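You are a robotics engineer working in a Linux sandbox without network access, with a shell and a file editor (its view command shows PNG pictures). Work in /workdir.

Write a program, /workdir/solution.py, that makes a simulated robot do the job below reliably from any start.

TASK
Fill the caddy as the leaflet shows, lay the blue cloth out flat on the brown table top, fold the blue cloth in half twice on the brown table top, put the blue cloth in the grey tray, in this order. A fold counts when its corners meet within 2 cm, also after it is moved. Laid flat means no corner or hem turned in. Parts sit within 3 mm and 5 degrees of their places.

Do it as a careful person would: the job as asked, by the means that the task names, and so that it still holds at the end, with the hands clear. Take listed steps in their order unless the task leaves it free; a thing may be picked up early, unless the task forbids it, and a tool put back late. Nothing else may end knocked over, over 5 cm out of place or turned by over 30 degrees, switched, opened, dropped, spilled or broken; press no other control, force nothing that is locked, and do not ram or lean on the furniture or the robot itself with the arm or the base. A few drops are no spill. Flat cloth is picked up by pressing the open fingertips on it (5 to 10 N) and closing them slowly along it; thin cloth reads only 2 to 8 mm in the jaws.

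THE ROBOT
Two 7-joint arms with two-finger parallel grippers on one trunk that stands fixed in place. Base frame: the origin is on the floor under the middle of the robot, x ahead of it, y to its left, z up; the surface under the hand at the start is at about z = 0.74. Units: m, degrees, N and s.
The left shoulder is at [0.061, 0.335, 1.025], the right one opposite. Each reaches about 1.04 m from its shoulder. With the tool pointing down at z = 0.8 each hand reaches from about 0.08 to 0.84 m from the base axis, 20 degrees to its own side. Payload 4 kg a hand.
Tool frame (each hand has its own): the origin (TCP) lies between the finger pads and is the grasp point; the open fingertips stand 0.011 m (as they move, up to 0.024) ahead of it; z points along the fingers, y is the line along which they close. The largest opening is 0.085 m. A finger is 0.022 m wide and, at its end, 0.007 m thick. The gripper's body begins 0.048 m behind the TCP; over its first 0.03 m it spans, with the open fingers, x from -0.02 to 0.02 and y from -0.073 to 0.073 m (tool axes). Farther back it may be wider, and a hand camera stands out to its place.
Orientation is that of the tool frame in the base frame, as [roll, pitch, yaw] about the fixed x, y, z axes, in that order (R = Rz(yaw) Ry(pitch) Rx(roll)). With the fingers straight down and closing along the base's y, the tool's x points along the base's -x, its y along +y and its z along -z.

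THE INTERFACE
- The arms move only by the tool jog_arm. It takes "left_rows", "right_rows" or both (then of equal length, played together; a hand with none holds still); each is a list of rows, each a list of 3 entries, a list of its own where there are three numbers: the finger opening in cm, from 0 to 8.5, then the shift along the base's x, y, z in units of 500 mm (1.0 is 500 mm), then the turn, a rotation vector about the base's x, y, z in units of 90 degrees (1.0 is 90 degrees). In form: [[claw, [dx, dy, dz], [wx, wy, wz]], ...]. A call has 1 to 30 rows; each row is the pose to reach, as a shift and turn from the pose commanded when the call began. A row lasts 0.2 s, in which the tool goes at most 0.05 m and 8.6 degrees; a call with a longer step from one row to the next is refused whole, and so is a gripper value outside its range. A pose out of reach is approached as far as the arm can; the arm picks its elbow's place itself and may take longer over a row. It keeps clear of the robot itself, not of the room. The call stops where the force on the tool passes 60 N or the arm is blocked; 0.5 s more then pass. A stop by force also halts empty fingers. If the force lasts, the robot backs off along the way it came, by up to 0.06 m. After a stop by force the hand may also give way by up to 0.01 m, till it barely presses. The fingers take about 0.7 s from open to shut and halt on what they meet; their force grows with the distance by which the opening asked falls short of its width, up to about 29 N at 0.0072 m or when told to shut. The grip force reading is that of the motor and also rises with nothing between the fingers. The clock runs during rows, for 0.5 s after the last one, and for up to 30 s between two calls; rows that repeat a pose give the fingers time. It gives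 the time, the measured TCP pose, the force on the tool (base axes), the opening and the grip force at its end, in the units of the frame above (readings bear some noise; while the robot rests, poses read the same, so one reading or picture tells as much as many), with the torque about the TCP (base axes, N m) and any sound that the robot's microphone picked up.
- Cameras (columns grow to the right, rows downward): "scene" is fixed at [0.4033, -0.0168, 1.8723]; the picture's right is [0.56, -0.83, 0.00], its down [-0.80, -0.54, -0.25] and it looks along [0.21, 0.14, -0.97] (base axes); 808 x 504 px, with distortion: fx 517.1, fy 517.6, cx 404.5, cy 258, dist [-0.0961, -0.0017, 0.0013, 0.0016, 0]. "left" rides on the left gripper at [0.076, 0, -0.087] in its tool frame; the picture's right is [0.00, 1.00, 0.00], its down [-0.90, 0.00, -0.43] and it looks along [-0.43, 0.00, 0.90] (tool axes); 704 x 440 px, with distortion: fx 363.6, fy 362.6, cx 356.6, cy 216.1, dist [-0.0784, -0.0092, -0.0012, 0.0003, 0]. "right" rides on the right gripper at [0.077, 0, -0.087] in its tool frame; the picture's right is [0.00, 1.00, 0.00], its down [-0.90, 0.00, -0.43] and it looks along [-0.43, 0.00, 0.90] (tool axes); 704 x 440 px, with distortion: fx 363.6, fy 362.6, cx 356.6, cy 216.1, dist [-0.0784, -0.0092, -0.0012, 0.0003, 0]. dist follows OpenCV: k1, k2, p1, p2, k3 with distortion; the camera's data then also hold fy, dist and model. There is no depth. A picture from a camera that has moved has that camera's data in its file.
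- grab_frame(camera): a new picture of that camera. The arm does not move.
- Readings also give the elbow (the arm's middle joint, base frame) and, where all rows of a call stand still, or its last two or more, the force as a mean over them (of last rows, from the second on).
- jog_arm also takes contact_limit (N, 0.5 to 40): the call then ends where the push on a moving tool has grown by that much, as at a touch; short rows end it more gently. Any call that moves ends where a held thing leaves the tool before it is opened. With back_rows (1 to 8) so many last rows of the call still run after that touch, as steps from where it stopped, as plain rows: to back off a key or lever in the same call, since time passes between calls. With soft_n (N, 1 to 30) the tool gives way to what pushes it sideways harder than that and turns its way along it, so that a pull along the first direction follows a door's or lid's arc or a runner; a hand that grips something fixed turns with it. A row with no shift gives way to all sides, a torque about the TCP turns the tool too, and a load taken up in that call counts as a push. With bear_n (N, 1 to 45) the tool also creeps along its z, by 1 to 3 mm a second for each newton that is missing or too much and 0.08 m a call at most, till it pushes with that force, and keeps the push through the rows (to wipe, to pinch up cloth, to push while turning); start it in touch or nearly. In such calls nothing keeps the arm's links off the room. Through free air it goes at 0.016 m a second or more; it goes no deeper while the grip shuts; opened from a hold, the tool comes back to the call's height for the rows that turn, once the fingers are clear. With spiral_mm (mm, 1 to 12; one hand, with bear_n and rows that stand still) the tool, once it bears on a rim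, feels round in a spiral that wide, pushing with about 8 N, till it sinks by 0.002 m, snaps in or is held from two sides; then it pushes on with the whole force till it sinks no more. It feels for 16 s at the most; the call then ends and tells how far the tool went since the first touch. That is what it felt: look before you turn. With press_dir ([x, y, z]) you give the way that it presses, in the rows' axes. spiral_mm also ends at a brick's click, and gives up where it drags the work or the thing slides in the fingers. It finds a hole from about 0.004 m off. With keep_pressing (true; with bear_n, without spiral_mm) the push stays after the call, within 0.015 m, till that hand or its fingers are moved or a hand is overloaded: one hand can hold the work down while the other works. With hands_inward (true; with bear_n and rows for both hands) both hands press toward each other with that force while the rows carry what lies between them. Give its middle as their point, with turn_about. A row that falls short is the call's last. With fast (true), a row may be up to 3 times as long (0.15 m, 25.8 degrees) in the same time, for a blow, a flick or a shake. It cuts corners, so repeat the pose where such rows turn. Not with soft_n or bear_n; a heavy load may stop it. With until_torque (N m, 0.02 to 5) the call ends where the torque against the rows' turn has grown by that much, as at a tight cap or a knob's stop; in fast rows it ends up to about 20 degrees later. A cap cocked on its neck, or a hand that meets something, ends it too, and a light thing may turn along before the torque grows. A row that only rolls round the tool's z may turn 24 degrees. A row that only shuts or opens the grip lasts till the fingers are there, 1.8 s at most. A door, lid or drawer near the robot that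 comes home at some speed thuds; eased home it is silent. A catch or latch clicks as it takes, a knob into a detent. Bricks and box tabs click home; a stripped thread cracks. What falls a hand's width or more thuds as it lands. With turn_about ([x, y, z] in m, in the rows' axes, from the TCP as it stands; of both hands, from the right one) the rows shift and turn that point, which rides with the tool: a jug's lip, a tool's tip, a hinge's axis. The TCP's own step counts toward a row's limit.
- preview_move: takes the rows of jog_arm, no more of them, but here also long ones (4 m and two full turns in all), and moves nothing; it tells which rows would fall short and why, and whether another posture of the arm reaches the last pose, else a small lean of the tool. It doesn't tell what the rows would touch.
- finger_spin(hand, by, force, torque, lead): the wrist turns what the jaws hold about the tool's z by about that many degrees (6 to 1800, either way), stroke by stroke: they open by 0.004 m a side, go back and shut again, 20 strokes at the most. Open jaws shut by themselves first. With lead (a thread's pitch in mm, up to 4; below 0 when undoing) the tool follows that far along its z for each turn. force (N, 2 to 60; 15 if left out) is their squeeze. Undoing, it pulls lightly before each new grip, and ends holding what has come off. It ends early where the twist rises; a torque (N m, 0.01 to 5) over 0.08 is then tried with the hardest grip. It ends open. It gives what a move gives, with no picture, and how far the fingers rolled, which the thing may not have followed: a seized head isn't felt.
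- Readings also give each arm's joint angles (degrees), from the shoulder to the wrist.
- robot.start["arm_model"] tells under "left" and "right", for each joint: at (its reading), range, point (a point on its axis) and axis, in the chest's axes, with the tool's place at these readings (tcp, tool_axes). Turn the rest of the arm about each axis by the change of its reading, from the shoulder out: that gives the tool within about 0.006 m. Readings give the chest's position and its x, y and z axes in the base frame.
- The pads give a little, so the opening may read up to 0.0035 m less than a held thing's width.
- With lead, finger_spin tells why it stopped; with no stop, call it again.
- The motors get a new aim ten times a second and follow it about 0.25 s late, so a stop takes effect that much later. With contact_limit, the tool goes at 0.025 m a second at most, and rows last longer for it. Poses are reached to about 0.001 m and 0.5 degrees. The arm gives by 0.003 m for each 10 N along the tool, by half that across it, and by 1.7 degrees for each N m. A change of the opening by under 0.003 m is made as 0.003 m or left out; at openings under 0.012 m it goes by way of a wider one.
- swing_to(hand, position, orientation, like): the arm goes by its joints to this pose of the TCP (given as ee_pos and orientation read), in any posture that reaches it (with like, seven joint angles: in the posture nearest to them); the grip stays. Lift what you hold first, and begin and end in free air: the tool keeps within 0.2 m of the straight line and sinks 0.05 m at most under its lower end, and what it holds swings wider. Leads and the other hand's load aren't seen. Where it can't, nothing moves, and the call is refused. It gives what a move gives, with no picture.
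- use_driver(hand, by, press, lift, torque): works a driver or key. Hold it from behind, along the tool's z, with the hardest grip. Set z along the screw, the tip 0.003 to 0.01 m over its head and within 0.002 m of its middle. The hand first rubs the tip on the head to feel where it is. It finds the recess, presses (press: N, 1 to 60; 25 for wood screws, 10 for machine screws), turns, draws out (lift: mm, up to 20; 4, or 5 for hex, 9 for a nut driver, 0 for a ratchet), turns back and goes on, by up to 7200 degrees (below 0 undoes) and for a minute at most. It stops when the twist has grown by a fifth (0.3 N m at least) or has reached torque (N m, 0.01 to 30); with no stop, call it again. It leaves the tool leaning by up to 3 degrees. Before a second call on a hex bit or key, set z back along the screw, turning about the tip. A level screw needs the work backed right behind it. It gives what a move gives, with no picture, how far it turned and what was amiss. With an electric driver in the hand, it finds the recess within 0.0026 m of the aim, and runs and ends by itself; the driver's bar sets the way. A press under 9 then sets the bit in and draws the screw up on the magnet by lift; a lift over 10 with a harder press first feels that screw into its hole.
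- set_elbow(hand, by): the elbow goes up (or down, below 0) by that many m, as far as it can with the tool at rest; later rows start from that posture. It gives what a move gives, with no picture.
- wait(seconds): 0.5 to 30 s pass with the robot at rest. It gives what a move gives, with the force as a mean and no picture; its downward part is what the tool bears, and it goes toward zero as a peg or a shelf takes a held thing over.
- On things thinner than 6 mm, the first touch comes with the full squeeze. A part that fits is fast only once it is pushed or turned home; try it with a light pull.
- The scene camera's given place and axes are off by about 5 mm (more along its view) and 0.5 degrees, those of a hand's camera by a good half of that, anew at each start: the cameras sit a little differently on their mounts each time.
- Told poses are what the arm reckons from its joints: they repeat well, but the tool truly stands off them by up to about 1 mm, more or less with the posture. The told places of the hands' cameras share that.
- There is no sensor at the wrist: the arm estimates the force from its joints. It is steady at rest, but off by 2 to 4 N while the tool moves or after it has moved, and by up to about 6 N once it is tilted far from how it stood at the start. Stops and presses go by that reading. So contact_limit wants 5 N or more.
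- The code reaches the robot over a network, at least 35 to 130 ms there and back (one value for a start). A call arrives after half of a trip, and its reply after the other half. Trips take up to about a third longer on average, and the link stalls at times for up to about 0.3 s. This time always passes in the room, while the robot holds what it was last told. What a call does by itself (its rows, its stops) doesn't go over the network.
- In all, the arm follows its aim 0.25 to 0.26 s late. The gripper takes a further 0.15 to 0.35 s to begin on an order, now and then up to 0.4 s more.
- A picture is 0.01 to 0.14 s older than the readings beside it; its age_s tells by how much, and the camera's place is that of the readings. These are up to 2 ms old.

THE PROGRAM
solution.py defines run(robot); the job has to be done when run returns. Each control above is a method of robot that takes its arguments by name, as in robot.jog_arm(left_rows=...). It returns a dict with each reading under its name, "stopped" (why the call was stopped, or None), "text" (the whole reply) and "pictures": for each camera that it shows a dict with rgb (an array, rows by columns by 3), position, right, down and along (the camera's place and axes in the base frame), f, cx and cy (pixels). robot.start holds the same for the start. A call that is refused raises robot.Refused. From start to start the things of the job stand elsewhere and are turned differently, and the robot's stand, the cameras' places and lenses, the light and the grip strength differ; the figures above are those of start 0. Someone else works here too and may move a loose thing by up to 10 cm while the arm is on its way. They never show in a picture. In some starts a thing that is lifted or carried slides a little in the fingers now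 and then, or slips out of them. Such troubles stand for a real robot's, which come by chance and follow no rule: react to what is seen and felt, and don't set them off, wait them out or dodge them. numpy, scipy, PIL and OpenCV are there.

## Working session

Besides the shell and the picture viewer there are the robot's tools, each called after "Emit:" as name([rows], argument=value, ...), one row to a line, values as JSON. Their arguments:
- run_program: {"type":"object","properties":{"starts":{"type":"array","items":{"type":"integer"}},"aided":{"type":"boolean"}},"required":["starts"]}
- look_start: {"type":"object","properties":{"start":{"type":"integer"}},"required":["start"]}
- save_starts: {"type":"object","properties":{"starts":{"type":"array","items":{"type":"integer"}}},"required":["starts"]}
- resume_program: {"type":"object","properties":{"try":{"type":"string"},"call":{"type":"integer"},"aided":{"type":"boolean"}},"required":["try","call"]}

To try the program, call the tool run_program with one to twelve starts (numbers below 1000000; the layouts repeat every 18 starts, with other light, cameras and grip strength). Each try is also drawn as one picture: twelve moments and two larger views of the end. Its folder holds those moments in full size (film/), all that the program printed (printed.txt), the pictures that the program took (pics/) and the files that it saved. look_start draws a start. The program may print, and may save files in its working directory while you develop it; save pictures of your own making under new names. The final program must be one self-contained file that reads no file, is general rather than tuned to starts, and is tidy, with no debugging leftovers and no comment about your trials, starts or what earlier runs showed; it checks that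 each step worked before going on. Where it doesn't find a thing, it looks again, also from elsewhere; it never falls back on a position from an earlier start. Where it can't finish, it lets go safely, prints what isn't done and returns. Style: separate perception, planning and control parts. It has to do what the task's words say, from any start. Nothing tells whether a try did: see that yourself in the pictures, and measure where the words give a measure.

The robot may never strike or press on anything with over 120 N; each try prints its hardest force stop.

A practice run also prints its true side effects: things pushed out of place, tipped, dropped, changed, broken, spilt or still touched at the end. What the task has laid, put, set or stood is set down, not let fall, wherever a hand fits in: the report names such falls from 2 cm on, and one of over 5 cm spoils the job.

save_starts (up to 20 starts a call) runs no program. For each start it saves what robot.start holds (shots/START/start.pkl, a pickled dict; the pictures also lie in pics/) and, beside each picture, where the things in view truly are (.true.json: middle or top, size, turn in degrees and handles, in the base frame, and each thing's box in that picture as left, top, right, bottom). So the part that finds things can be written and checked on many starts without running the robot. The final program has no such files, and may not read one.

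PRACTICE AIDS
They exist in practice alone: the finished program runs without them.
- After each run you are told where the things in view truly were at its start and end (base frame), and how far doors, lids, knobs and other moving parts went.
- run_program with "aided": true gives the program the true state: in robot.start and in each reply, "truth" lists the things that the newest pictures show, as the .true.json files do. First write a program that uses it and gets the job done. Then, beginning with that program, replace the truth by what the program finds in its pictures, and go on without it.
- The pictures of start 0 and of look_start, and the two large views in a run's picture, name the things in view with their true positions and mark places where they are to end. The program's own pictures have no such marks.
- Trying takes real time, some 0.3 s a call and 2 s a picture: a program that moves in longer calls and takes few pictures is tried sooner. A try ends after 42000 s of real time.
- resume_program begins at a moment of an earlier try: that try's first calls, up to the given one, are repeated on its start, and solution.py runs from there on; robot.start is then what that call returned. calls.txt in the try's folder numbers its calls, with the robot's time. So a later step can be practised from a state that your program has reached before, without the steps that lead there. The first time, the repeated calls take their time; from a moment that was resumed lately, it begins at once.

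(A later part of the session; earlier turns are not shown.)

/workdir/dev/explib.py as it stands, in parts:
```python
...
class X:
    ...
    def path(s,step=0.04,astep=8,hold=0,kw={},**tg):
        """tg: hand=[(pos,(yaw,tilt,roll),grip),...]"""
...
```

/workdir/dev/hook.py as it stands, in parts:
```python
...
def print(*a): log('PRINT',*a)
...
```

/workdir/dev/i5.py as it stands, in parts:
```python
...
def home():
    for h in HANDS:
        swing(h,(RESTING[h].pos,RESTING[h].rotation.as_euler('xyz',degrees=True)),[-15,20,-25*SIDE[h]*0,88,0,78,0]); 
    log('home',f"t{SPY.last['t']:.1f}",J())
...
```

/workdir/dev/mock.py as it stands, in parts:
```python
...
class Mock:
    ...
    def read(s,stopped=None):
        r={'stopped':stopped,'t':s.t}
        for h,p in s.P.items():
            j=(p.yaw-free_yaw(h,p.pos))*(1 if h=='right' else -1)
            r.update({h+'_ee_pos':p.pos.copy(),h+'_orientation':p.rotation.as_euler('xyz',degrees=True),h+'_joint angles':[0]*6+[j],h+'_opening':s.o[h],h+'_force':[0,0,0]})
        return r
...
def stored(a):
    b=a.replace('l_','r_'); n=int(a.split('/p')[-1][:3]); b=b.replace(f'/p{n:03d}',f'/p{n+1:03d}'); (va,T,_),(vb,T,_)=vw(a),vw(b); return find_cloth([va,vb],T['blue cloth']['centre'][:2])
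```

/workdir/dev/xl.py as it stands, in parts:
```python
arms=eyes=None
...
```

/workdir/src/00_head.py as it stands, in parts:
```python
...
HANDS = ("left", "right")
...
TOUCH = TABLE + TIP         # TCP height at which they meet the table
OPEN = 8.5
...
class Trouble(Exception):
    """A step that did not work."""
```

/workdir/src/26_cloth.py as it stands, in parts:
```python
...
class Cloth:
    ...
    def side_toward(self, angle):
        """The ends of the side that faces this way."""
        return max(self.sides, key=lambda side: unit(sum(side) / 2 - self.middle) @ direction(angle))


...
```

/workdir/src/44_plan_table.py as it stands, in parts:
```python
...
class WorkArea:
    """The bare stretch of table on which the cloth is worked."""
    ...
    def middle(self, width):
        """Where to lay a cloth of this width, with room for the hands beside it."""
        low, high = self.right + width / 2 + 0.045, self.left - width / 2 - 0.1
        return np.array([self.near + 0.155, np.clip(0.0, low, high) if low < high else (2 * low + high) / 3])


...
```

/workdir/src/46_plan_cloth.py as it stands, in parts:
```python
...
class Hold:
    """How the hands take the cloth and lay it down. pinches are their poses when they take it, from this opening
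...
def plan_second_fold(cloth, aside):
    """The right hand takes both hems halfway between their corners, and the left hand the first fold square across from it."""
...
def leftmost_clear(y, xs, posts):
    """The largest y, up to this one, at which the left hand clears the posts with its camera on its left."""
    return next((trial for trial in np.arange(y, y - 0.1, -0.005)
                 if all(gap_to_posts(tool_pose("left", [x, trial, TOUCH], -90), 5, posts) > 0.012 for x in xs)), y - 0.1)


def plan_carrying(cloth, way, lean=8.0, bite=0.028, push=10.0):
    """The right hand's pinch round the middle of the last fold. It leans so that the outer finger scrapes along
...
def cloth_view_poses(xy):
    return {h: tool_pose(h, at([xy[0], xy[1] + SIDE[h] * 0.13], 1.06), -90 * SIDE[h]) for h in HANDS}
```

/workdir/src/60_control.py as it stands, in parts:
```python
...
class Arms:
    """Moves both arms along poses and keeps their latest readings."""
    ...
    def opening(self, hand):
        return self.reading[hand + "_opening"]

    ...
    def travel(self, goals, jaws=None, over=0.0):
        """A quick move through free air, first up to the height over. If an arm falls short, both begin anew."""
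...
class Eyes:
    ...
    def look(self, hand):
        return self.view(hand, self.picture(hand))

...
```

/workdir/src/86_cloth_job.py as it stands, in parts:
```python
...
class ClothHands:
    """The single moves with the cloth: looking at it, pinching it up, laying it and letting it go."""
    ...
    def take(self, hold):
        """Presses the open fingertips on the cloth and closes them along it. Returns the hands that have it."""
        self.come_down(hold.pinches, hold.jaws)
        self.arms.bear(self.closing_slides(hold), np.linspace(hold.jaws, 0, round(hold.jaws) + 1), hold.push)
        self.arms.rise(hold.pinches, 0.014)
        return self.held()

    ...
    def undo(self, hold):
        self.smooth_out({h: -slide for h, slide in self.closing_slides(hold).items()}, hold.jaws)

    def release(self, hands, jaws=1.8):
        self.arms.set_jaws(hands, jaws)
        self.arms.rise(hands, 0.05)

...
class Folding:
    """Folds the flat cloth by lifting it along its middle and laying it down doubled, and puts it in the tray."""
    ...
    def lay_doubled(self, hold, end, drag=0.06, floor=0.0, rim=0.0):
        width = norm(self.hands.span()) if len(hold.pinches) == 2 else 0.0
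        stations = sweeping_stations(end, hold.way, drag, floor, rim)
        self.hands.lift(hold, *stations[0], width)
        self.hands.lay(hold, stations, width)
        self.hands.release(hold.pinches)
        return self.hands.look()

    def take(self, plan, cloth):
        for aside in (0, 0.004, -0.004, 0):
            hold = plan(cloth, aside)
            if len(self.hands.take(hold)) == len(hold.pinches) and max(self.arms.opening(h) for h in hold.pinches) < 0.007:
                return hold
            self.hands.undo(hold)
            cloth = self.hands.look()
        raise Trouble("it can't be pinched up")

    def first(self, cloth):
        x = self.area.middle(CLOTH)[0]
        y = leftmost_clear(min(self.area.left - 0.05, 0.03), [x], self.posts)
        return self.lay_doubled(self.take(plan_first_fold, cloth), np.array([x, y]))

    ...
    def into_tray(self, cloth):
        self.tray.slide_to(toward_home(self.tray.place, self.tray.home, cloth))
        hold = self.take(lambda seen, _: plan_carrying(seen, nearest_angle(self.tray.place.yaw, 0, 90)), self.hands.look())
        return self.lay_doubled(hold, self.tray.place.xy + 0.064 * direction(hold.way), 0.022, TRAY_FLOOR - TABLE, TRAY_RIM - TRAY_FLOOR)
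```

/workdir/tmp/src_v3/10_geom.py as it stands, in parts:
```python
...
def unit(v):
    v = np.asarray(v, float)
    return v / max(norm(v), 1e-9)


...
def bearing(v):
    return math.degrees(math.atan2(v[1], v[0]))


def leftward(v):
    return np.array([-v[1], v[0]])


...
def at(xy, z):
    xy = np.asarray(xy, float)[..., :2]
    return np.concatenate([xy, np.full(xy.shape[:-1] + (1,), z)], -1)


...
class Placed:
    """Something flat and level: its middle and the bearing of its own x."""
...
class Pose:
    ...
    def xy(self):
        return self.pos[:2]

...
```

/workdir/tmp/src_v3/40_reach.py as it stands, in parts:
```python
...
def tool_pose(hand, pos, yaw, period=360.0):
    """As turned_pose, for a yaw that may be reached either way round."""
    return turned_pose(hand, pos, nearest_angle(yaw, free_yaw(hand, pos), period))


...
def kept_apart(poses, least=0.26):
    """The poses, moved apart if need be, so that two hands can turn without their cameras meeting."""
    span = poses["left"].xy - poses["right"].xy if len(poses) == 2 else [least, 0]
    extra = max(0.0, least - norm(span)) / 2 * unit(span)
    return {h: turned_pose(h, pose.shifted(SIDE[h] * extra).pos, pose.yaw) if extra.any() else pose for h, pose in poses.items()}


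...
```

```bash
cd /workdir && cat src/60_control.py src/82_tray_job.py src/44_plan_table.py
```

```text
# ---------------------------------------------------------------- control

class Arms:
    """Moves both arms along poses and keeps their latest readings."""

    def __init__(self, robot):
        self.robot = robot
        self.reading = robot.start
        self.jaws = {h: min(OPEN, 100 * self.opening(h)) if self.opening(h) > 0.012 else 0.0 for h in HANDS}

    def pose(self, hand):
        pos = self.reading[hand + "_ee_pos"]
        rotation = Rotation.from_euler("xyz", self.reading[hand + "_orientation"], degrees=True)
        last_joint = self.reading[hand + "_joint angles"][6]
        return pose_of(pos, rotation, free_yaw(hand, pos) + (last_joint if hand == "right" else -last_joint))

    def opening(self, hand):
        return self.reading[hand + "_opening"]

    def holds(self, hand):
        return self.opening(hand) - self.jaws[hand] / 100 > 0.0011

    def force(self, hand):
        return np.array(self.reading[hand + "_force"])

    def jog(self, rows, **options):
        """One call; rows gives each hand's (pose, jaws) row by row. Returns why it stopped."""
        arguments = {}
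        for hand, steps in rows.items():
            now = self.pose(hand)
            back = now.rotation.inv()
            arguments[hand + "_rows"] = [[float(jaws), ((pose.pos - now.pos) / 0.5).tolist(),
                                          ((pose.rotation * back).as_rotvec(degrees=True) / 90).tolist()]
                                         for pose, jaws in steps]
            self.jaws[hand] = steps[-1][1]
        self.reading = self.robot.jog_arm(**arguments, **options)
        return self.reading["stopped"]

    def follow(self, paths, jaws=None, step=0.04, turn=8.0, hold=0, **options):
        """Takes the hands through their waypoints in step with each other. Returns why it stopped."""
        jaws = {h: self.jaws[h] if jaws is None else jaws for h in paths}
        legs = max(map(len, paths.values()))
        paths = {h: [self.pose(h), *p] + [p[-1]] * (legs - len(p)) for h, p in paths.items()}
        rows = {h: [] for h in paths}
        for i in range(legs):
            length = max(max(norm(p[i + 1].pos - p[i].pos) / step, p[i].turn_to(p[i + 1]) / turn) for p in paths.values())
            count = math.ceil(max(length, 1e-6 * (i == 0)))
            for h, p in paths.items():
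                rows[h] += [p[i].toward(p[i + 1], (k + 1) / count) for k in range(count)]
        rows = {h: r + r[-1:] * hold for h, r in rows.items()}
        total, done = max(map(len, rows.values())), 0
        while done < total:
            end = min(total, done + 30)
            for h, r in rows.items():
                now = self.pose(h)
                end = next((k for k in range(done + 1, end) if now.turn_to(r[k]) > 170), end)
            stopped = self.jog({h: [(p, jaws[h]) for p in r[done:end]] for h, r in rows.items()}, **options)
            if stopped:
                return stopped
            for h, r in rows.items():
                if norm(r[end - 1].pos - self.pose(h).pos) > 0.012 or r[end - 1].turn_to(self.pose(h)) > 5:
                    return f"the {h} arm fell short"
            done = end
        return None

    def go(self, paths, **options):
        """As follow, for moves that have to arrive."""
        stopped = self.follow(paths, **options)
        if stopped:
            raise Trouble(stopped)

    def set_jaws(self, hands, jaws):
        self.jog({h: [(self.pose(h), jaws)] for h in hands})

    def travel(self, goals, jaws=None, over=0.0):
        """A quick move through free air, first up to the height over. If an arm falls short, both begin anew."""
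        for last_try in (False, True):
            paths = travel_paths({h: self.pose(h) for h in goals}, goals, over)
            stopped = self.follow(paths, jaws=jaws, step=0.08, turn=20, fast=True, hold=1)
            if not stopped:
                return
            if last_try or "fell short" not in stopped:
                raise Trouble(stopped)
            self.unwind(HANDS)

    def is_wound(self, hand):
        """Whether the shoulder is turned to the back, where it soon meets its stop."""
        swivel, tilt = self.reading[hand + "_joint angles"][:2]
        return tilt < 0 or abs(swivel) > 110

    def unwind(self, hands):
        """Lifts these hands and swings them to their resting places with the elbows up and ahead."""
        for hand in hands:
            if self.pose(hand).pos[2] < 0.95:
                self.follow({hand: [within_reach(hand, self.pose(hand).at_height(0.97))]})
        for hand in sorted(hands, key=lambda h: norm(self.pose(h).xy - RESTING[h].xy)):
            self.reading = self.robot.swing_to(hand=hand, position=RESTING[hand].pos.tolist(), like=EASY_JOINTS,
                                               orientation=RESTING[hand].rotation.as_euler("xyz", degrees=True).tolist())

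    def let_go(self):
        """Sets down whatever the hands hold, and lifts them clear."""
        for hand in HANDS:
            if self.holds(hand):
                self.follow({hand: [self.pose(hand).at_height(TOUCH)]}, step=0.02, contact_limit=6)
            if self.pose(hand).pos[2] < 0.89:
                self.set_jaws([hand], min(OPEN, max(self.jaws[hand], 100 * self.opening(hand) + 1.0, 3.0)))
                self.follow({hand: [self.pose(hand).at_height(0.9)]})
        self.set_jaws(HANDS, OPEN)

    def lower(self, hand, pose, step=0.004):
        """Moves gently toward the pose till something is touched. Returns how far above it the hand stopped."""
        stopped = self.follow({hand: [pose]}, step=step, contact_limit=5.5)
        if stopped and "left the tool" in stopped:
            raise Trouble(stopped)
        return self.pose(hand).pos[2] - pose.pos[2]

    def bear(self, slides, openings, push):
        """Presses the fingertips down, then goes through these openings while each hand slides so far."""
        openings = [openings[0]] * 2 + list(openings)
        shares = [0.0] * 2 + list(np.linspace(0, 1, len(openings) - 2))
        # A hair's shift from row to row keeps the rows from waiting for the fingers.
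        self.jog({h: [(self.pose(h).shifted(share * np.asarray(slide)).shifted([0.00015 * (k % 2)]), jaws)
                      for k, (share, jaws) in enumerate(zip(shares, openings))] for h, slide in slides.items()}, bear_n=push)

    def rise(self, hands, by):
        return self.follow({h: [self.pose(h).shifted([0, 0, by])] for h in hands}, step=0.025)


class Eyes:
    """Takes pictures with the hands' cameras."""

    def __init__(self, arms):
        self.arms = arms
        self.mounts = {h: None for h in HANDS}

    def picture(self, hand):
        return self.arms.robot.grab_frame(camera=hand)["pictures"][hand]

    def view(self, hand, picture):
        mount = self.mounts[hand]
        return View(picture, np.zeros(6) if mount is None else mount, self.arms.opening(hand))

    def look(self, hand):
        return self.view(hand, self.picture(hand))

    def survey(self, hands=HANDS, attempt=0):
        """Views of the whole table from high up; each attempt looks from elsewhere.
        The first one with open fingers also finds how the cameras sit."""
        x, ys = SURVEYS[attempt % len(SURVEYS)]
        pictures = {h: [] for h in hands}
        for y in ys:
            self.arms.travel({h: tool_pose(h, [x, SIDE[h] * y, 1.07], -90 * SIDE[h]) for h in hands}, over=1.04)
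            for h in hands:
                pictures[h].append(self.picture(h))
        for h in hands:
            if self.mounts[h] is None and self.arms.jaws[h] == OPEN:
                self.mounts[h] = find_mount(pictures[h], self.arms.pose(h), self.arms.opening(h))
        return [self.view(h, picture) for h in hands for picture in pictures[h]]

    def search(self, what, find, hands=HANDS, views=None):
        """What find makes of a survey, looking again from elsewhere till it finds something."""
        for attempt in range(len(SURVEYS)):
            found = find(self.survey(hands, attempt) if attempt or not views else views)
            if found is not None:
                return found
        raise Trouble(f"the {what} is not to be seen")


# ---------------------------------------------------------------- the job: the tray

class TrayWork:
    """Slides the tray by its near rim: out of the cloth's way, and back to its own place."""

    def __init__(self, arms, eyes, views):
        self.arms, self.eyes = arms, eyes
        self.home = self.place = eyes.search("tray", lambda seen: find_tray(seen, TABLE_GRID), views=views)

    def look(self):
        grid = Grid(self.place.xy - 0.3, self.place.xy + 0.3, 0.002)
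        views = []
        for pose in tray_view_poses(self.place):
            self.arms.travel({"right": pose}, OPEN, over=0.95)
            views.append(self.eyes.look("right"))
        self.place = find_tray(views, grid) or self.eyes.search("tray", lambda seen: find_tray(seen, TABLE_GRID))

    def is_at(self, goal):
        return norm(self.place.xy - goal.xy) < 0.015 and abs(nearest_angle(self.place.yaw - goal.yaw, 0, 90)) < 6

    def slide_to(self, goal):
        self.arms.travel({"left": RESTING["left"]}, over=0.95)
        for _ in range(4):
            self.look()
            if self.is_at(goal):
                return
            start = rim_pose(self.place)
            end = rim_pose(Placed(goal.xy, nearest_angle(goal.yaw, self.place.yaw, 90)))
            self.arms.travel({"right": start.at_height(0.82)}, 3.2, over=0.9)
            if not self.arms.follow({"right": [start]}, step=0.015, contact_limit=8):
                self.arms.set_jaws(["right"], 0.0)
                if self.arms.opening("right") > 0.0012:
                    self.arms.follow({"right": [end]}, step=0.025, turn=4)
                    self.place = goal
                self.arms.set_jaws(["right"], 2.0)
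            self.arms.go({"right": [self.arms.pose("right").at_height(0.84)]})
        raise Trouble("the tray won't slide to its place")


# ---------------------------------------------------------------- planning: room on the table

SURVEYS = ((0.53, (0.56, 0.34, 0.12)), (0.45, (0.14, 0.3, 0.46, 0.62)), (0.62, (0.52, 0.38, 0.24, 0.12)))
RESTING = {h: tool_pose(h, [0.45, 0.38 * SIDE[h], 1.05], -180 + 60 * SIDE[h]) for h in HANDS}
WORK_DEPTH = 0.345


@dataclass(frozen=True)
class WorkArea:
    """The bare stretch of table on which the cloth is worked."""
    near: float
    right: float
    left: float

    def middle(self, width):
        """Where to lay a cloth of this width, with room for the hands beside it."""
        low, high = self.right + width / 2 + 0.045, self.left - width / 2 - 0.1
        return np.array([self.near + 0.155, np.clip(0.0, low, high) if low < high else (2 * low + high) / 3])


def obstacles(bare, grid, caddy, tray, cloth):
    """The cells that are not free, once the tray and the cloth are left out."""
    taken = (bare < 1) & (np.abs(tray.local(grid.xy)).max(2) > TRAY / 2 + 0.022)
    under_cloth = np.zeros(grid.shape, np.uint8)
    cv2.fillPoly(under_cloth, [np.int32((cloth.outline - grid.low) / grid.pitch)[:, ::-1]], 1)
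    taken &= ndimage.distance_transform_edt(under_cloth == 0) * grid.pitch > 0.03
    labels, _ = ndimage.label(taken)
    taken &= np.bincount(labels.ravel())[labels] >= 4
    return taken | np.all(np.abs(caddy.local(grid.xy)) < CADDY_SIZE / 2, 2)


def plan_work_area(taken, grid, edge):
    """The widest free strip along the table's near edge."""
    near = max(edge + 0.022, 0.33)
    x, y = grid.xy[:, 0, 0], grid.xy[0, :, 1]
    free = largest_patch(~taken[(x > near + 0.005) & (x < near + CLOTH + 0.03)].any(0))
    return WorkArea(near, float(y[free].min()), float(y[free].max()))


def plan_parking(taken, grid, area, tray):
    """A place for the tray beyond the work area, with the most room round it and near its own."""
    x = area.near + WORK_DEPTH + TRAY / 2
    room = ndimage.distance_transform_cdt(~taken, "chessboard")[round((x - grid.low[0]) / grid.pitch)] * grid.pitch
    y = grid.xy[0, :, 1]
    return Placed(np.array([x, y[np.argmax(np.minimum(room, TRAY / 2 + 0.04) - 0.15 * np.abs(y - tray.xy[1]))]]), 0.0)


def toward_home(parked, home, cloth):
    """The place nearest its own to which the tray slides without meeting the cloth."""
    place = parked
    for share in np.linspace(0, 1, 21):
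        trial = Placed(parked.xy + share * (home.xy - parked.xy), parked.yaw + share * nearest_angle(home.yaw - parked.yaw, 0, 90))
        if np.abs(trial.local(cloth.outline)).max(1).min() < TRAY / 2 + 0.028:
            break
        place = trial
    return place


def free_spot(bare, grid, near, room=0.075):
    """A bare place with this much room round it, as close to near as there is one."""
    clearance = np.minimum(ndimage.distance_transform_edt(bare > 0) * grid.pitch, room)
    best = np.argmax(clearance - 0.1 * np.linalg.norm(grid.xy - near, axis=2))
    return grid.xy.reshape(-1, 2)[best]


def rim_pose(tray):
    """The right hand astride the middle of the tray's near rim."""
    return tool_pose("right", at(tray.point([-TRAY / 2 + 0.002, 0]), TRAY_RIM + 0.009), tray.yaw - 270)


def tray_view_poses(tray):
    x = min(tray.xy[0] - 0.04, 0.62)
    return [tool_pose("right", [x, tray.xy[1] + aside, 1.07], yaw) for aside, yaw in ((0.1, -90), (-0.1, -270))]
```

```bash
cd /workdir && cat dev/mk.sh dev/hook.py dev/xl.py dev/h0.py dev/r0.py dev/tail.py dev/o.py dev/zc.py dev/mock.py
```

```text
#!/bin/sh
# mk.sh NAME... : dev build
cd /workdir; F=""; for n in "$@"; do F="$F dev/$n.py"; done
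cat src/*.py dev/hook.py dev/xl.py $F dev/tail.py > solution.py; python3 dev/names.py solution.py

# ================= dev hooks
import pickle, time
def log(*a):
    with open('log.txt','a') as f: f.write(' '.join(map(str,a))+'\n')
class Spy:
    def __init__(s,robot):
        s.r=robot; s.start=robot.start; s.Refused=robot.Refused; s.T={}; s.n=0; s.t0=time.time(); s.last=robot.start; s.upd(robot.start); s.k=0
    def upd(s,r):
        for t in r.get('truth',[]): s.T[t['name']]=t
    def __getattr__(s,name):
        def call(**kw):
            r=getattr(s.r,name)(**kw); s.n+=1; s.upd(r)
            if 'left_ee_pos' in r: s.last=r
            if name=='grab_frame':
                import sys; f=sys._getframe(1); names=[]
                while f and len(names)<4:
                    if f.f_code.co_name not in('picture','<listcomp>','<dictcomp>','g'): names.append(f.f_code.co_name)
                    f=f.f_back
                cam=kw['camera']; s.k+=1; tag=names[1] if names[0]=='look' and len(names)>1 else names[0]
                pickle.dump((r['pictures'][cam],dict(s.T),{k:v for k,v in s.last.items() if k not in('pictures','truth')}),open(f'p{s.n:03d}{cam[0]}_{tag}.pkl','wb'))
            elif r.get('stopped') and 'as much as was asked' not in r['stopped']: log('  STOP',s.n,str(r['stopped'])[:110])
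            return r
        return call
    def say(s,tag,hs=HANDS,cloth=True):
        L=s.last; t=s.T.get('blue cloth')
        log(tag,f"#{s.n} t{L['t']:.0f} rt{time.time()-s.t0:.0f}",*[f"|{h[0]} {(np.array(L[h+'_ee_pos'])*1000).round().astype(int).tolist()} F{np.round(L[h+'_force']).astype(int).tolist()} o{L[h+'_opening']*1000:.1f}".replace(', ',',') for h in hs],
            *([str((np.array(t['own_corners'])*1000-[0,0,740]).round().astype(int).tolist()).replace(' ',''),t.get('lies_open')] if t and cloth else []))
def trace(cls,name,hs=HANDS,cloth=True):
    f=getattr(cls,name)
    def g(self,*a,**k):
        try: r=f(self,*a,**k)
        except Trouble as e: SPY.say(name+' TROUBLE '+str(e),hs,cloth); raise
        SPY.say(name+(' -> '+str(np.round(r,3)) if isinstance(r,(float,bool,np.bool_)) else ''),hs,cloth); return r
    setattr(cls,name,g)
_print=print
def print(*a): log('PRINT',*a)
def _wrap_survey(f):
    def survey(self,*a,**k):
        had={h:self.mounts[h] is None for h in HANDS}; r=f(self,*a,**k)
        for h in HANDS:
            if had[h] and self.mounts[h] is not None: log('mount',h,(self.mounts[h]*1000).round(2))
        return r
    return survey
Eyes.survey=_wrap_survey(Eyes.survey)
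def spyfn(name,fmt):
    f=globals()[name]
    def g(*a,**k):
        r=f(*a,**k); log('  ',name,fmt(r,*a)); return r
    globals()[name]=g
arms=eyes=None
def corners(): return np.array(SPY.T['blue cloth']['own_corners'])
def pairs():
    c=corners(); return ' '.join(f'{i}{j}:{norm(c[i]-c[j])*1e3:.0f}' for i,j in itertools.combinations(range(4),2) if norm(c[i]-c[j])<0.08)
def begin(robot):
    global SPY,arms,eyes; SPY=Spy(robot); arms=Arms(SPY); eyes=Eyes(arms); return arms,eyes
def look(tag='look',z=1.06):
    c=SPY.T['blue cloth']['centre']; arms.travel({h:tool_pose(h,[c[0],c[1]+SIDE[h]*.13,z],-90*SIDE[h]) for h in HANDS},OPEN,over=0.9)
    for h in HANDS: eyes.look(h)
    SPY.say('LOOK '+tag+' '+pairs(),[])
def snap(hs=HANDS):
    for h in hs: eyes.look(h)
def press_pinch(P,w,push,steps=2,lift=0.015):
    arms.follow({h:[p.at_height(TOUCH+0.003)] for h,p in P.items()},step=0.015)
    arms.bear({h:[w,w,w]+list(np.linspace(w,0,steps+1)[1:]) for h in P},push); SPY.say('shut',list(P),False)
    arms.follow({h:[arms.pose(h).shifted([0,0,lift])] for h in P}); SPY.say('pinched',list(P))
def lay(H,end,way,across,wd,yaws,lean=0,step=.02):
    def pp(back,z): return {h:Pose(at(end-way*back+SIDE[h]*wd/2*across,TOUCH+z),yaws[h],tuple(-SIDE[h]*lean*across)) for h in HANDS}
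    st=[pp(H+.08,H+.02),pp(H+.05,H-.005),pp(H-.01,H-.035),pp(.03,.022),pp(0,.004)]
    arms.go({h:[st[0][h]] for h in HANDS},step=0.03); SPY.say('hang')
    arms.go({h:[s[h] for s in st[1:]] for h in HANDS},step=step); SPY.say('laid '+pairs())
def release(w=1.5):
    arms.set_jaws(HANDS,w); arms.go({h:[arms.pose(h).shifted([0,0,.05])] for h in HANDS},step=.025); SPY.say('released '+pairs())
def skew(tag,ps=((0,2),(0,3))):
    c=corners()[:,:2]; a,b=arms.pose('left'),arms.pose('right'); u=unit(a.xy-b.xy); v=leftward(u); L=np.column_stack([(c-b.xy)@u,np.abs((c-b.xy)@v)])*1e3
    log('   SKEW',tag,[(L[i]-L[j]).round().astype(int).tolist() for i,j in ps],'tq',[np.round(SPY.last[h+'_torque'],2).tolist() for h in HANDS])
def pinch2(P,w,push,steps=4,slide=None,lift=0.012,pre=3):
    """slide: hand -> xy shift over the closing"""
    arms.follow({h:[p.at_height(TOUCH+0.003)] for h,p in P.items()},step=0.015)
    ops=[w]*pre+list(np.linspace(w,0,steps+1)[1:]); sh=[0]*pre+list(np.linspace(0,1,steps+1)[1:]); slide=slide or {}
    arms.jog({h:[(arms.pose(h).shifted([0.00015*(k%2)]).shifted(f*np.array(slide.get(h,(0,0)))),o) for k,(o,f) in enumerate(zip(ops,sh))] for h in P},bear_n=push); SPY.say('shut',list(P),False)
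    if lift: arms.follow({h:[arms.pose(h).shifted([0,0,lift])] for h in P}); SPY.say('pinched',list(P))
def iron(sw,pin_xy,a,b,gap=.0035,step=.012):
    pn='left' if sw=='right' else 'right'; u=unit(np.subtract(b,a)); best=None
    for y1 in (90,-90):
        for y2 in range(0,360,30):
            S=tool_pose(sw,at(a,TOUCH),bearing(u)+y1); Pn=tool_pose(pn,at(pin_xy,TOUCH),y2)
            sc=min(gap_between_hands(S,Pn),.04)-abs(nearest_angle(S.yaw-bearing(u)-y1,0))/200-(abs(S.yaw-free_yaw(sw,a))+abs(Pn.yaw-free_yaw(pn,pin_xy)))/20000
            if best is None or sc>best[0]: best=(sc,S,Pn)
    _,S,Pn=best
    arms.travel({sw:S.at_height(.79),pn:Pn.at_height(.79)},0.0,over=.84)
    arms.follow({sw:[S.at_height(TOUCH+.004)],pn:[Pn.at_height(TOUCH+.002)]},step=.015)
    arms.jog({pn:[(arms.pose(pn),0.0)]*3},bear_n=14,keep_pressing=True); SPY.say('pin',HANDS,False)
    p=arms.pose(sw).at_height(TOUCH+gap); arms.follow({sw:[p,p.shifted(np.subtract(b,a)*.65)]},step=step); SPY.say('half')
    arms.follow({sw:[p.shifted(np.subtract(b,a))]},step=step); SPY.say('swiped')
    arms.go({h:[arms.pose(h).shifted([0,0,.04])] for h in HANDS})
def pin_and(sw,pin_xy,a,u):
    pn='left' if sw=='right' else 'right'; best=None
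    for y1 in (90,-90):
        for y2 in range(0,360,30):
            S=tool_pose(sw,at(a,TOUCH),bearing(u)+y1); Pn=tool_pose(pn,at(pin_xy,TOUCH),y2)
            sc=min(gap_between_hands(S,Pn),.04)-abs(nearest_angle(S.yaw-bearing(u)-y1,0))/200-(abs(S.yaw-free_yaw(sw,a))+abs(Pn.yaw-free_yaw(pn,pin_xy)))/20000
            if best is None or sc>best[0]: best=(sc,S,Pn)
    _,S,Pn=best
    arms.travel({sw:S.at_height(.79),pn:Pn.at_height(.79)},0.0,over=.84)
    arms.follow({sw:[S.at_height(TOUCH+.008)],pn:[Pn.at_height(TOUCH+.002)]},step=.015)
    arms.jog({pn:[(arms.pose(pn),0.0)]*3},bear_n=10,keep_pressing=True); return S
def diag():
    c=corners(); return f"D{norm(c[0]-c[2])*1e3:.0f},{norm(c[1]-c[3])*1e3:.0f} S{[round(norm(c[k]-c[k-3])*1e3) for k in range(4)]}".replace(', ',',')
def metrics(c): return f"sh {c.share:.2f}"+(f" L{(c.lengths*1e3).round().astype(int).tolist()} d{(c.diagonals*1e3).round().astype(int).tolist()} g{[(round(k.gap*1e3),round(k.angle)) for k in c.corners]} sw{[round(c.swerve(*s)*1e3) for s in c.sides]}".replace(', ',',') if all(k.gap<.04 and abs(k.angle-90)<32 for k in c.corners) else '')
_look=ClothHands.look
def look(self):
    c=_look(self); SPY.say('LOOK '+metrics(c)+' '+(diag() if c.share>.8 else pairs()),[]); return c
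ClothHands.look=look
def rel(h):
    c=corners(); p=arms.pose(h); d=np.linalg.norm(c-p.pos,axis=1); k=int(np.argmin(d))
    if d[k]>.09: return f"{h[0]}:{[round(p.rotation.inv().apply(q-p.pos)[1]*1e3) for q in c]}o{arms.opening(h)*1e3:.1f}".replace(' ','')
    return f"{h[0]}:c{k}{(p.rotation.inv().apply(c[k]-p.pos)*1e3).round().astype(int).tolist()}o{arms.opening(h)*1e3:.1f}y{p.yaw:.0f}".replace(' ','')
def after(cls,name,pics=False):
    f=getattr(cls,name)
    def g(self,*a,**k):
        r=f(self,*a,**k); hs=[h for h in HANDS if arms.jaws[h]==0 and arms.pose(h).pos[2]<1.045]
        log(' ',name,f'#{SPY.n}',f'{r:.3f}' if isinstance(r,float) else '',*[rel(h) for h in hs],pairs())
        if pics: snap(hs)
        return r
    setattr(cls,name,g)
after(ClothHands,'take',True); after(ClothHands,'stretch'); after(ClothHands,'lay',True)
spyfn('plan_work_area',lambda r,*a:r); spyfn('plan_pull',lambda r,c,d,by,p:f'{d} {by*1e3:.0f}')
_job=do_job
def do_job(a,e,to_do):
    global arms,eyes; arms,eyes=a,e; _job(a,e,to_do); SPY.say('END '+pairs(),[])
_real=run
def run(robot):
    global SPY; SPY=Spy(robot); _real(SPY)
def resume(robot,area,ml,mr):
    begin(robot); eyes.mounts={'left':np.array(ml)/1000,'right':np.array(mr)/1000}
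    log('mount left',np.array(ml)); log('mount right',np.array(mr))
    if 'blue cloth' not in SPY.T: eyes.look('right')
    return ClothHands(arms,eyes,WorkArea(*area),SPY.T['blue cloth']['centre'][:2])
_run=run
def run(robot):
    try: _run(robot)
    except Exception:
        import traceback; log(traceback.format_exc()[-900:])
# o.py out cols half res files... : ortho views round the cloth with true corners
exec(open('/workdir/dev/lib.py').read()); sys.path.insert(0,'dev'); import vis
def ortho(f,half,res,c=None):
    v,T,R=vw(f); t=T['blue cloth']; c=np.array(t['centre'][:2]) if c is None else c
    g=Grid(c-half,c+half,res); im=v.sample(v.rgb,g.level(.742))[::-1,::-1,::-1].clip(0,255).astype(np.uint8).copy()
    px=lambda q:(int(round((c[1]+half-q[1])/res))-1,int(round((c[0]+half-q[0])/res))-1)
    for k,q in enumerate(t['own_corners']):
        q=np.array(q); a=px(v.origin+(q-v.origin)*(.742-v.origin[2])/(q[2]-v.origin[2])); cv2.circle(im,a,3,(0,0,255),1); cv2.putText(im,str(k),(a[0]+5,a[1]-5),0,0.45,(0,255,255),1)
    d=f.split('/'); cv2.putText(im,f"{d[-2][:3]}/{d[-2][9:]} {d[-1][1:5]} {t['lies_open']}",(3,14),0,0.45,(255,255,255),1); return im
if __name__=='__main__':
    cv2.imwrite(sys.argv[1],vis.grid([ortho(f,float(sys.argv[3]),float(sys.argv[4])) for f in sys.argv[5:]],int(sys.argv[2])))
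# zc.py out half res  run:look:corner ... : raw zooms round a true corner from both cameras
exec(open('/workdir/dev/lib.py').read()); sys.path.insert(0,'dev'); import vis
def zoom(f,k,half,res):
    v,T,R=vw(f); C=np.array(T['blue cloth']['own_corners']); c=C[k,:2]+.012*unit(np.array(T['blue cloth']['centre'][:2])-C[k,:2])
    g=Grid(c-half,c+half,res); im=v.sample(v.rgb,g.level(.742))[::-1,::-1,::-1]; im=np.ascontiguousarray(((im-25)*1.25).clip(0,255).astype(np.uint8))
    px=lambda q:(int(round((c[1]+half-q[1])/res))-1,int(round((c[0]+half-q[0])/res))-1)
    for j,q in enumerate(C):
        a=px(v.origin+(q-v.origin)*(.742-v.origin[2])/(q[2]-v.origin[2])); cv2.circle(im,a,2,(0,0,255) if j==k else (0,255,255),1)
    d=f.split('/'); cv2.putText(im,f"{d[-2][9:]} {d[-1][1:5]} c{k} z{(C[k,2]-.74)*1e3:.0f}",(3,12),0,0.4,(255,255,255),1); return im
if __name__=='__main__':
    ims=[]
    for a in sys.argv[5:]:
        r,ns,k=a.split(':'); d=glob.glob(f'runs/{r}' if '_' in r else f'runs/037_start{r}')[0]
        for n in ns.split(','):
            for m in (int(n)-1,int(n)): ims.append(zoom(glob.glob(f'{d}/p{m:03d}*.pkl')[0],int(k),float(sys.argv[3]),float(sys.argv[4])))
    cv2.imwrite(sys.argv[1],vis.grid(ims,int(sys.argv[2])))
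exec(open('/workdir/dev/lib.py').read())
for _f in sorted(glob.glob('/workdir/src/[6-9]*.py')): exec(compile(open(_f).read(),_f,'exec'))
MOST=globals().get('MOST',8)
class Mock:
    class Refused(Exception): pass
    def __init__(s):
        s.P={h:RESTING[h] for h in HANDS}; s.o={h:.085 for h in HANDS}; s.t=0; s.start=s.read(); s.lean=0
    def read(s,stopped=None):
        r={'stopped':stopped,'t':s.t}
        for h,p in s.P.items():
            j=(p.yaw-free_yaw(h,p.pos))*(1 if h=='right' else -1)
            r.update({h+'_ee_pos':p.pos.copy(),h+'_orientation':p.rotation.as_euler('xyz',degrees=True),h+'_joint angles':[0]*6+[j],h+'_opening':s.o[h],h+'_force':[0,0,0]})
        return r
    def jog_arm(s,left_rows=None,right_rows=None,fast=False,contact_limit=None,**k):
        R={h:r for h,r in(('left',left_rows),('right',right_rows)) if r}; base=dict(s.P); n=len(list(R.values())[0]); assert n<=30 and all(len(r)==n for r in R.values())
        for i in range(n):
            for h,r in R.items():
                c,d,w=r[i]; assert 0<=c<=8.5; b=base[h]; q=pose_of(b.pos+np.array(d)*.5,Rotation.from_rotvec(np.array(w)*90,degrees=True)*b.rotation,s.P[h].yaw); f=3 if fast else 1
                assert norm(q.pos-s.P[h].pos)<=.05*f and (q.rotation*s.P[h].rotation.inv()).magnitude()<=math.radians(8.6*f),(h,i,q,s.P[h])
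                s.P[h]=q; s.o[h]=max(c/100,.002); s.lean=max(s.lean,norm(q.lean))
                if abs(q.yaw-free_yaw(h,q.pos))>153: print('   yaw limit',h,q.pos,q.yaw)
            s.t+=.2
            if gap_between_hands(*s.P.values())<0.004: print('   hands near',s.P)
            if contact_limit==5 and norm(s.P['left'].xy-s.P['right'].xy)>getattr(s,'taut',.27): s.t+=.5; return s.read('force')
        s.t+=.5; return s.read()
def stored(a):
    b=a.replace('l_','r_'); n=int(a.split('/p')[-1][:3]); b=b.replace(f'/p{n:03d}',f'/p{n+1:03d}'); (va,T,_),(vb,T,_)=vw(a),vw(b); return find_cloth([va,vb],T['blue cloth']['centre'][:2])
```

```bash
cd /workdir && cat dev/t24.py dev/lib.py dev/sub.py; grep -n "LOOK\|take\|lay " runs/037_start73/log.txt | tail -14 | cut -c1-260
```

```text
exec(open('/workdir/dev/mock.py').read()); sys.path.insert(0,'dev'); import vis
ims=[]
for f in sys.argv[1:]:
    c=stored(f); v,T,R=vw(f); C=np.array(T['blue cloth']['own_corners']); h=plan_spreading(c,[],[],[])
    g=Grid(c.middle-.24,c.middle+.24,.0016); im=np.ascontiguousarray(v.sample(v.rgb,g.level(.745))[::-1,::-1,::-1].astype(np.uint8)); px=lambda q:(int((c.middle[1]+.24-q[1])/.0016),int((c.middle[0]+.24-q[0])/.0016))
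    for k,q in enumerate(C): cv2.putText(im,str(k),tuple(np.add(px(q),(-3,4))),0,.4,(0,0,255),1)
    for n,p in (h.pinches.items() if h else []):
        for s in(-1,1): cv2.polylines(im,[np.array([px(p.pos+p.rotation.apply([x,s*y,0])) for x,y in((-.011,.019),(.011,.019),(.011,.026),(-.011,.026))])],True,(0,255,255) if n=='left' else (0,255,0))
    cv2.putText(im,f"{f[14:21]} {c.share:.2f} {'open' if lies_open(c) else ''} {'flat' if lies_flat(c) else ''}",(2,12),0,.42,(255,255,255)); ims.append(im)
    m=Mock(); a=Arms(m); H=ClothHands(a,None,WorkArea(.33,-.4,.15),c.middle); S=Spreading(H,[]); m.taut=.23
    try: S.hang_anew(c)
    except Exception as e: print(f,repr(e))
cv2.imwrite('tmp/a.png',vis.grid(ims,6))
import glob,pickle,sys,os
for _f in sorted(glob.glob('/workdir/src/[0-5]*.py')): exec(compile(open(_f).read(),_f,'exec'))
def load(f):
    p,T,R=pickle.load(open(f,'rb')); return p,T,R
def rpose(R,h): return pose_of(R[h+'_ee_pos'],Rotation.from_euler('xyz',R[h+'_orientation'],degrees=True),-180)
S12=[1,2,3,4,5,7,8,9,10,13,14,17]
import re,json
def mounts(d):
    M={h:np.zeros(6) for h in HANDS}
    for l in open(d+'/log.txt'):
        m=re.match(r'mount (\w+) \[(.*)\]',l)
        if m: M[m[1]]=np.array(m[2].split(),float)/1000
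    if int(os.path.basename(d)[:3])<=17:
        if d not in _MC:
            _MC[d]={}
            for h in HANDS:
                L=[load(f) for f in sorted(glob.glob(d+f'/p*{h[0]}_dev_survey.pkl'))[:3]]; _MC[d][h]=find_mount([l[0] for l in L],rpose(L[-1][2],h),L[-1][2][h+'_opening'])
        return _MC[d]
    return M
_MC={}
def vw(f):
    p,T,R=load(f); h='left' if os.path.basename(f)[4]=='l' else 'right'; return View(p,mounts(os.path.dirname(f))[h],R[h+'_opening']),T,R
D18=[f'runs/016_start{s}' for s in(1,3,7,9,10,14)]+[f'runs/017_start{s}' for s in(18,20,22,23,24,26,29,30,31,33,34,35)]
def survey(d):
    L=[vw(f) for f in sorted(glob.glob(d+'/p*survey.pkl'))[:6]]; return [l[0] for l in L],L[-1][1]
np.set_printoptions(precision=2,suppress=True,linewidth=170)
def sub(f,a,b):
    f='/workdir/'+f; s=open(f).read(); assert a in s,(f,a); open(f,'w').write(s.replace(a,b))
16:LOOK sh 0.99 L[275,287,286,289] d[405,399] g[(3,93),(1,93),(5,84),(2,97)] sw[3,3,7,8] D406,403 S[288,278,290,287] #149 t237 rt1885 [[622,-207,1],[334,-191,1],[342,87,1],[632,80,3]] 0.97
18:LOOK sh 0.98 L[282,290,287,288] d[416,394] g[(2,90),(0,98),(9,78),(3,94)] sw[4,3,4,4] D417,398 S[293,284,287,288] #156 t249 rt1964 [[628,-210,3],[336,-191,1],[342,93,1],[629,78,3]] 0.96
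20:LOOK sh 1.00 L[287,288,287,287] d[402,411] g[(4,94),(1,92),(7,84),(4,92)] sw[5,2,4,5] D406,415 S[291,290,292,288] #163 t262 rt2039 [[625,-203,2],[334,-198,1],[346,92,1],[638,85,2]] 0.98
22:LOOK sh 1.01 L[289,293,288,287] d[410,408] g[(1,97),(0,93),(5,85),(5,90)] sw[4,2,3,4] D415,411 S[294,293,291,289] #170 t274 rt2116 [[629,-207,2],[335,-197,1],[346,96,1],[637,82,3]] 0.99
23:  take #175  l:[131,-130,-131,129]o2.1 r:[130,-132,-131,129]o2.1 
24:  lay #180  l:[133,131,133,133]o2.1 r:[131,129,134,134]o2.1 01:4 23:6
25:LOOK sh 0.51 L[140,295,140,298] d[329,326] g[(4,85),(6,85),(1,92),(2,89)] sw[2,5,1,4] 01:4 23:6 #187 t302 rt2389 [[337,-102,4],[337,-100,1],[633,-103,1],[628,-103,4]] 0.51
26:  take #191  l:[-129,-131,129,115]o3.7 r:[130,132,-128,-114]o2.8 01:3 23:14
27:  lay #196  l:[-131,-133,-131,-108]o3.7 r:[131,133,131,108]o2.8 01:2 02:5 03:23 12:5 13:25 23:24
28:LOOK sh 0.26 L[144,141,146,142] d[200,205] g[(3,98),(8,87),(5,87),(6,87)] sw[8,2,4,6] 01:3 02:6 03:24 12:4 13:25 23:23 #203 t329 rt2828 [[403,-23,3],[402,-21,1],[404,-17,1],[427,-21,1]] 0.26
29:LOOK sh 0.26 L[143,140,148,143] d[201,206] g[(3,96),(8,86),(5,86),(5,86)] sw[7,1,5,4] 01:3 02:6 03:24 12:4 13:25 23:23 #225 t362 rt2959 [[403,-23,3],[402,-21,1],[404,-17,1],[427,-21,1]] 0.26
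30:  take #230  r:[-131,-134,-133,-110]o3.9 01:4 02:7 03:21 12:5 13:24 23:23
31:  lay #234  r:[-96,-136,-131,-126]o3.9 01:49 02:46 03:42 12:5 13:11 23:7
32:LOOK sh 0.30 L[151,148,150,142] d[211,208] g[(5,100),(5,97),(9,89),(11,92)] sw[10,9,11,8] 01:49 02:45 03:42 12:6 13:11 23:6 #241 t385 rt3183 [[650,-188,36],[611,-190,6],[617,-191,5],[621,-186,5]] 0.25
```

```bash
cd /workdir && tail -3 runs/037_start73/log.txt | cut -c1-260; cat > dev/i6.py <<'EOF'
import random
_second=Folding.second
def centre_fold(cloth,aside):
    a,b=cloth.side_toward(-90); along=leftward(unit(b-a)); m=(a+b)/2+aside*leftward(along)
    p=tool_pose('right',at(m+0.075*along,TOUCH),bearing(along))
    return Hold({'right':p},{'right':-270.0},90.0,0.0,jaws=6.6,push=12.0)
def lab_take(self,plan,cloth,least=0.00265):
    for aside in (0,0.004,-0.004,0):
        hold=plan(cloth,aside)
        if len(self.hands.take(hold))==len(hold.pinches) and max(self.arms.opening(h) for h in hold.pinches)<0.007 and self.arms.opening('right')>least: return hold
        self.hands.undo(hold); cloth=self.hands.look()
    raise Trouble("it can't be pinched up")
def second(self,cloth):
    rnd=random.Random(int(abs(cloth.middle[0])*1e7))
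    x=max(self.area.near+0.185,0.535)
    y=leftmost_clear(min(self.area.left-0.03,self.tray.home.xy[1]+0.3,0.14),np.linspace(x-0.06,x,3),self.posts)
    end=np.array([x,y-0.057]); one=rnd.random()<.5; log('FOLD2','one hand' if one else 'two hands')
    plan=centre_fold if one else (lambda c,a: replace(plan_second_fold(c,a),jaws=6.0))
    cloth=self.lay_doubled(lab_take(self,plan,cloth),end)
    P=[(8,.028,10),(15,.028,10),(4,.030,12),(8,.022,10)]; rnd.shuffle(P)
    for p in P:
        if cloth.share>.36: break
        hold=plan_carrying(cloth,0.0,*p); got=self.hands.take(hold); o=self.arms.opening('right'); log('SCOOP',p,f'o{o*1e3:.1f}')
        if got and o>.00265: cloth=self.lay_doubled(hold,end)
        else: self.hands.release(['right'],3.0); cloth=self.hands.look()
    return cloth
Folding.second=second
EOF
cat > /tmp/t.py <<'EOF'
exec(open('/workdir/dev/mock.py').read())
def log(*a): print(*a)
exec(open('dev/i6.py').read())
half=stored('runs/037_start73/p186l_lay_doubled.pkl') if os.path.exists('runs/037_start73/p186l_lay_doubled.pkl') else None
print([os.path.basename(f) for f in sorted(glob.glob('runs/037_start73/p1[6-9]*')+glob.glob('runs/037_start73/p20*'))])
EOF
python3 /tmp/t.py
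```

```text
  lay #234  r:[-96,-136,-131,-126]o3.9 01:49 02:46 03:42 12:5 13:11 23:7
LOOK sh 0.30 L[151,148,150,142] d[211,208] g[(5,100),(5,97),(9,89),(11,92)] sw[10,9,11,8] 01:49 02:45 03:42 12:6 13:11 23:6 #241 t385 rt3183 [[650,-188,36],[611,-190,6],[617,-191,5],[621,-186,5]] 0.25
END 01:4 02:3 03:8 12:5 13:11 23:7 #260 t417 rt3348 [[405,-188,8],[401,-188,6],[406,-189,5],[411,-184,5]] 0.26
['p162l_look.pkl', 'p163r_look.pkl', 'p169l_look.pkl', 'p170r_look.pkl', 'p176l_snap.pkl', 'p177r_snap.pkl', 'p181l_snap.pkl', 'p182r_snap.pkl', 'p186l_look.pkl', 'p187r_look.pkl', 'p192l_snap.pkl', 'p193r_snap.pkl', 'p197l_snap.pkl', 'p198r_snap.pkl', 'p202l_look.pkl', 'p203r_look.pkl', 'p207r_look.pkl']
```

```bash
cd /workdir && cat > /tmp/t.py <<'EOF'
exec(open('/workdir/dev/mock.py').read())
def log(*a): print(*a)
exec(open('dev/i6.py').read())
flat=stored('runs/037_start73/p169l_look.pkl'); half=stored('runs/037_start73/p186l_look.pkl'); q=stored('runs/037_start73/p202l_look.pkl')
for seed in range(2):
    m=Mock(); a=Arms(m); H=ClothHands(a,None,WorkArea(.33,-.4,.15),flat.middle)
    rd=m.read
    def read(stopped=None,rd=rd):
        r=rd(stopped)
        for h in HANDS: r[h+'_opening']=max(r[h+'_opening'],.003)
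        return r
    m.read=read
    class T: home=place=Placed(np.array([.6,-.2]),0.); slide_to=lambda s,g:None
    def look(c=[half]):
        a.travel(cloth_view_poses(H.whereabouts),OPEN,over=.9); return c[0]
    H.look=lambda: look([q])
    F=Folding(H,T(),[]); F.first(flat); half.middle[0]+=seed*3e-7; F.second(half); F.into_tray(q); print(m.t,m.lean)
EOF
python3 /tmp/t.py; sh dev/mk.sh h0 i6; rm -rf tmp/src_v4; cp -r src tmp/src_v4
```

```text
FOLD2 two hands
SCOOP (4, 0.03, 12) o3.0
SCOOP (8, 0.028, 10) o3.0
SCOOP (8, 0.022, 10) o3.0
SCOOP (15, 0.028, 10) o3.0
131.50000000000074 15.000000000000092
FOLD2 two hands
SCOOP (8, 0.022, 10) o3.0
SCOOP (4, 0.03, 12) o3.0
SCOOP (15, 0.028, 10) o3.0
SCOOP (8, 0.028, 10) o3.0
131.50000000000074 15.000000000000092
```

```bash
cd /workdir && sed -i 's/^def log(\*a): print(\*a)/def log(*a): print(*a)/; s/range(2)/range(2,6)/' /tmp/t.py && python3 /tmp/t.py | grep -v SCOOP
```

```text
FOLD2 one hand
130.90000000000077 15.000000000000092
FOLD2 one hand
130.90000000000077 15.000000000000092
FOLD2 one hand
130.90000000000077 15.000000000000092
FOLD2 two hands
131.50000000000074 15.000000000000092
```

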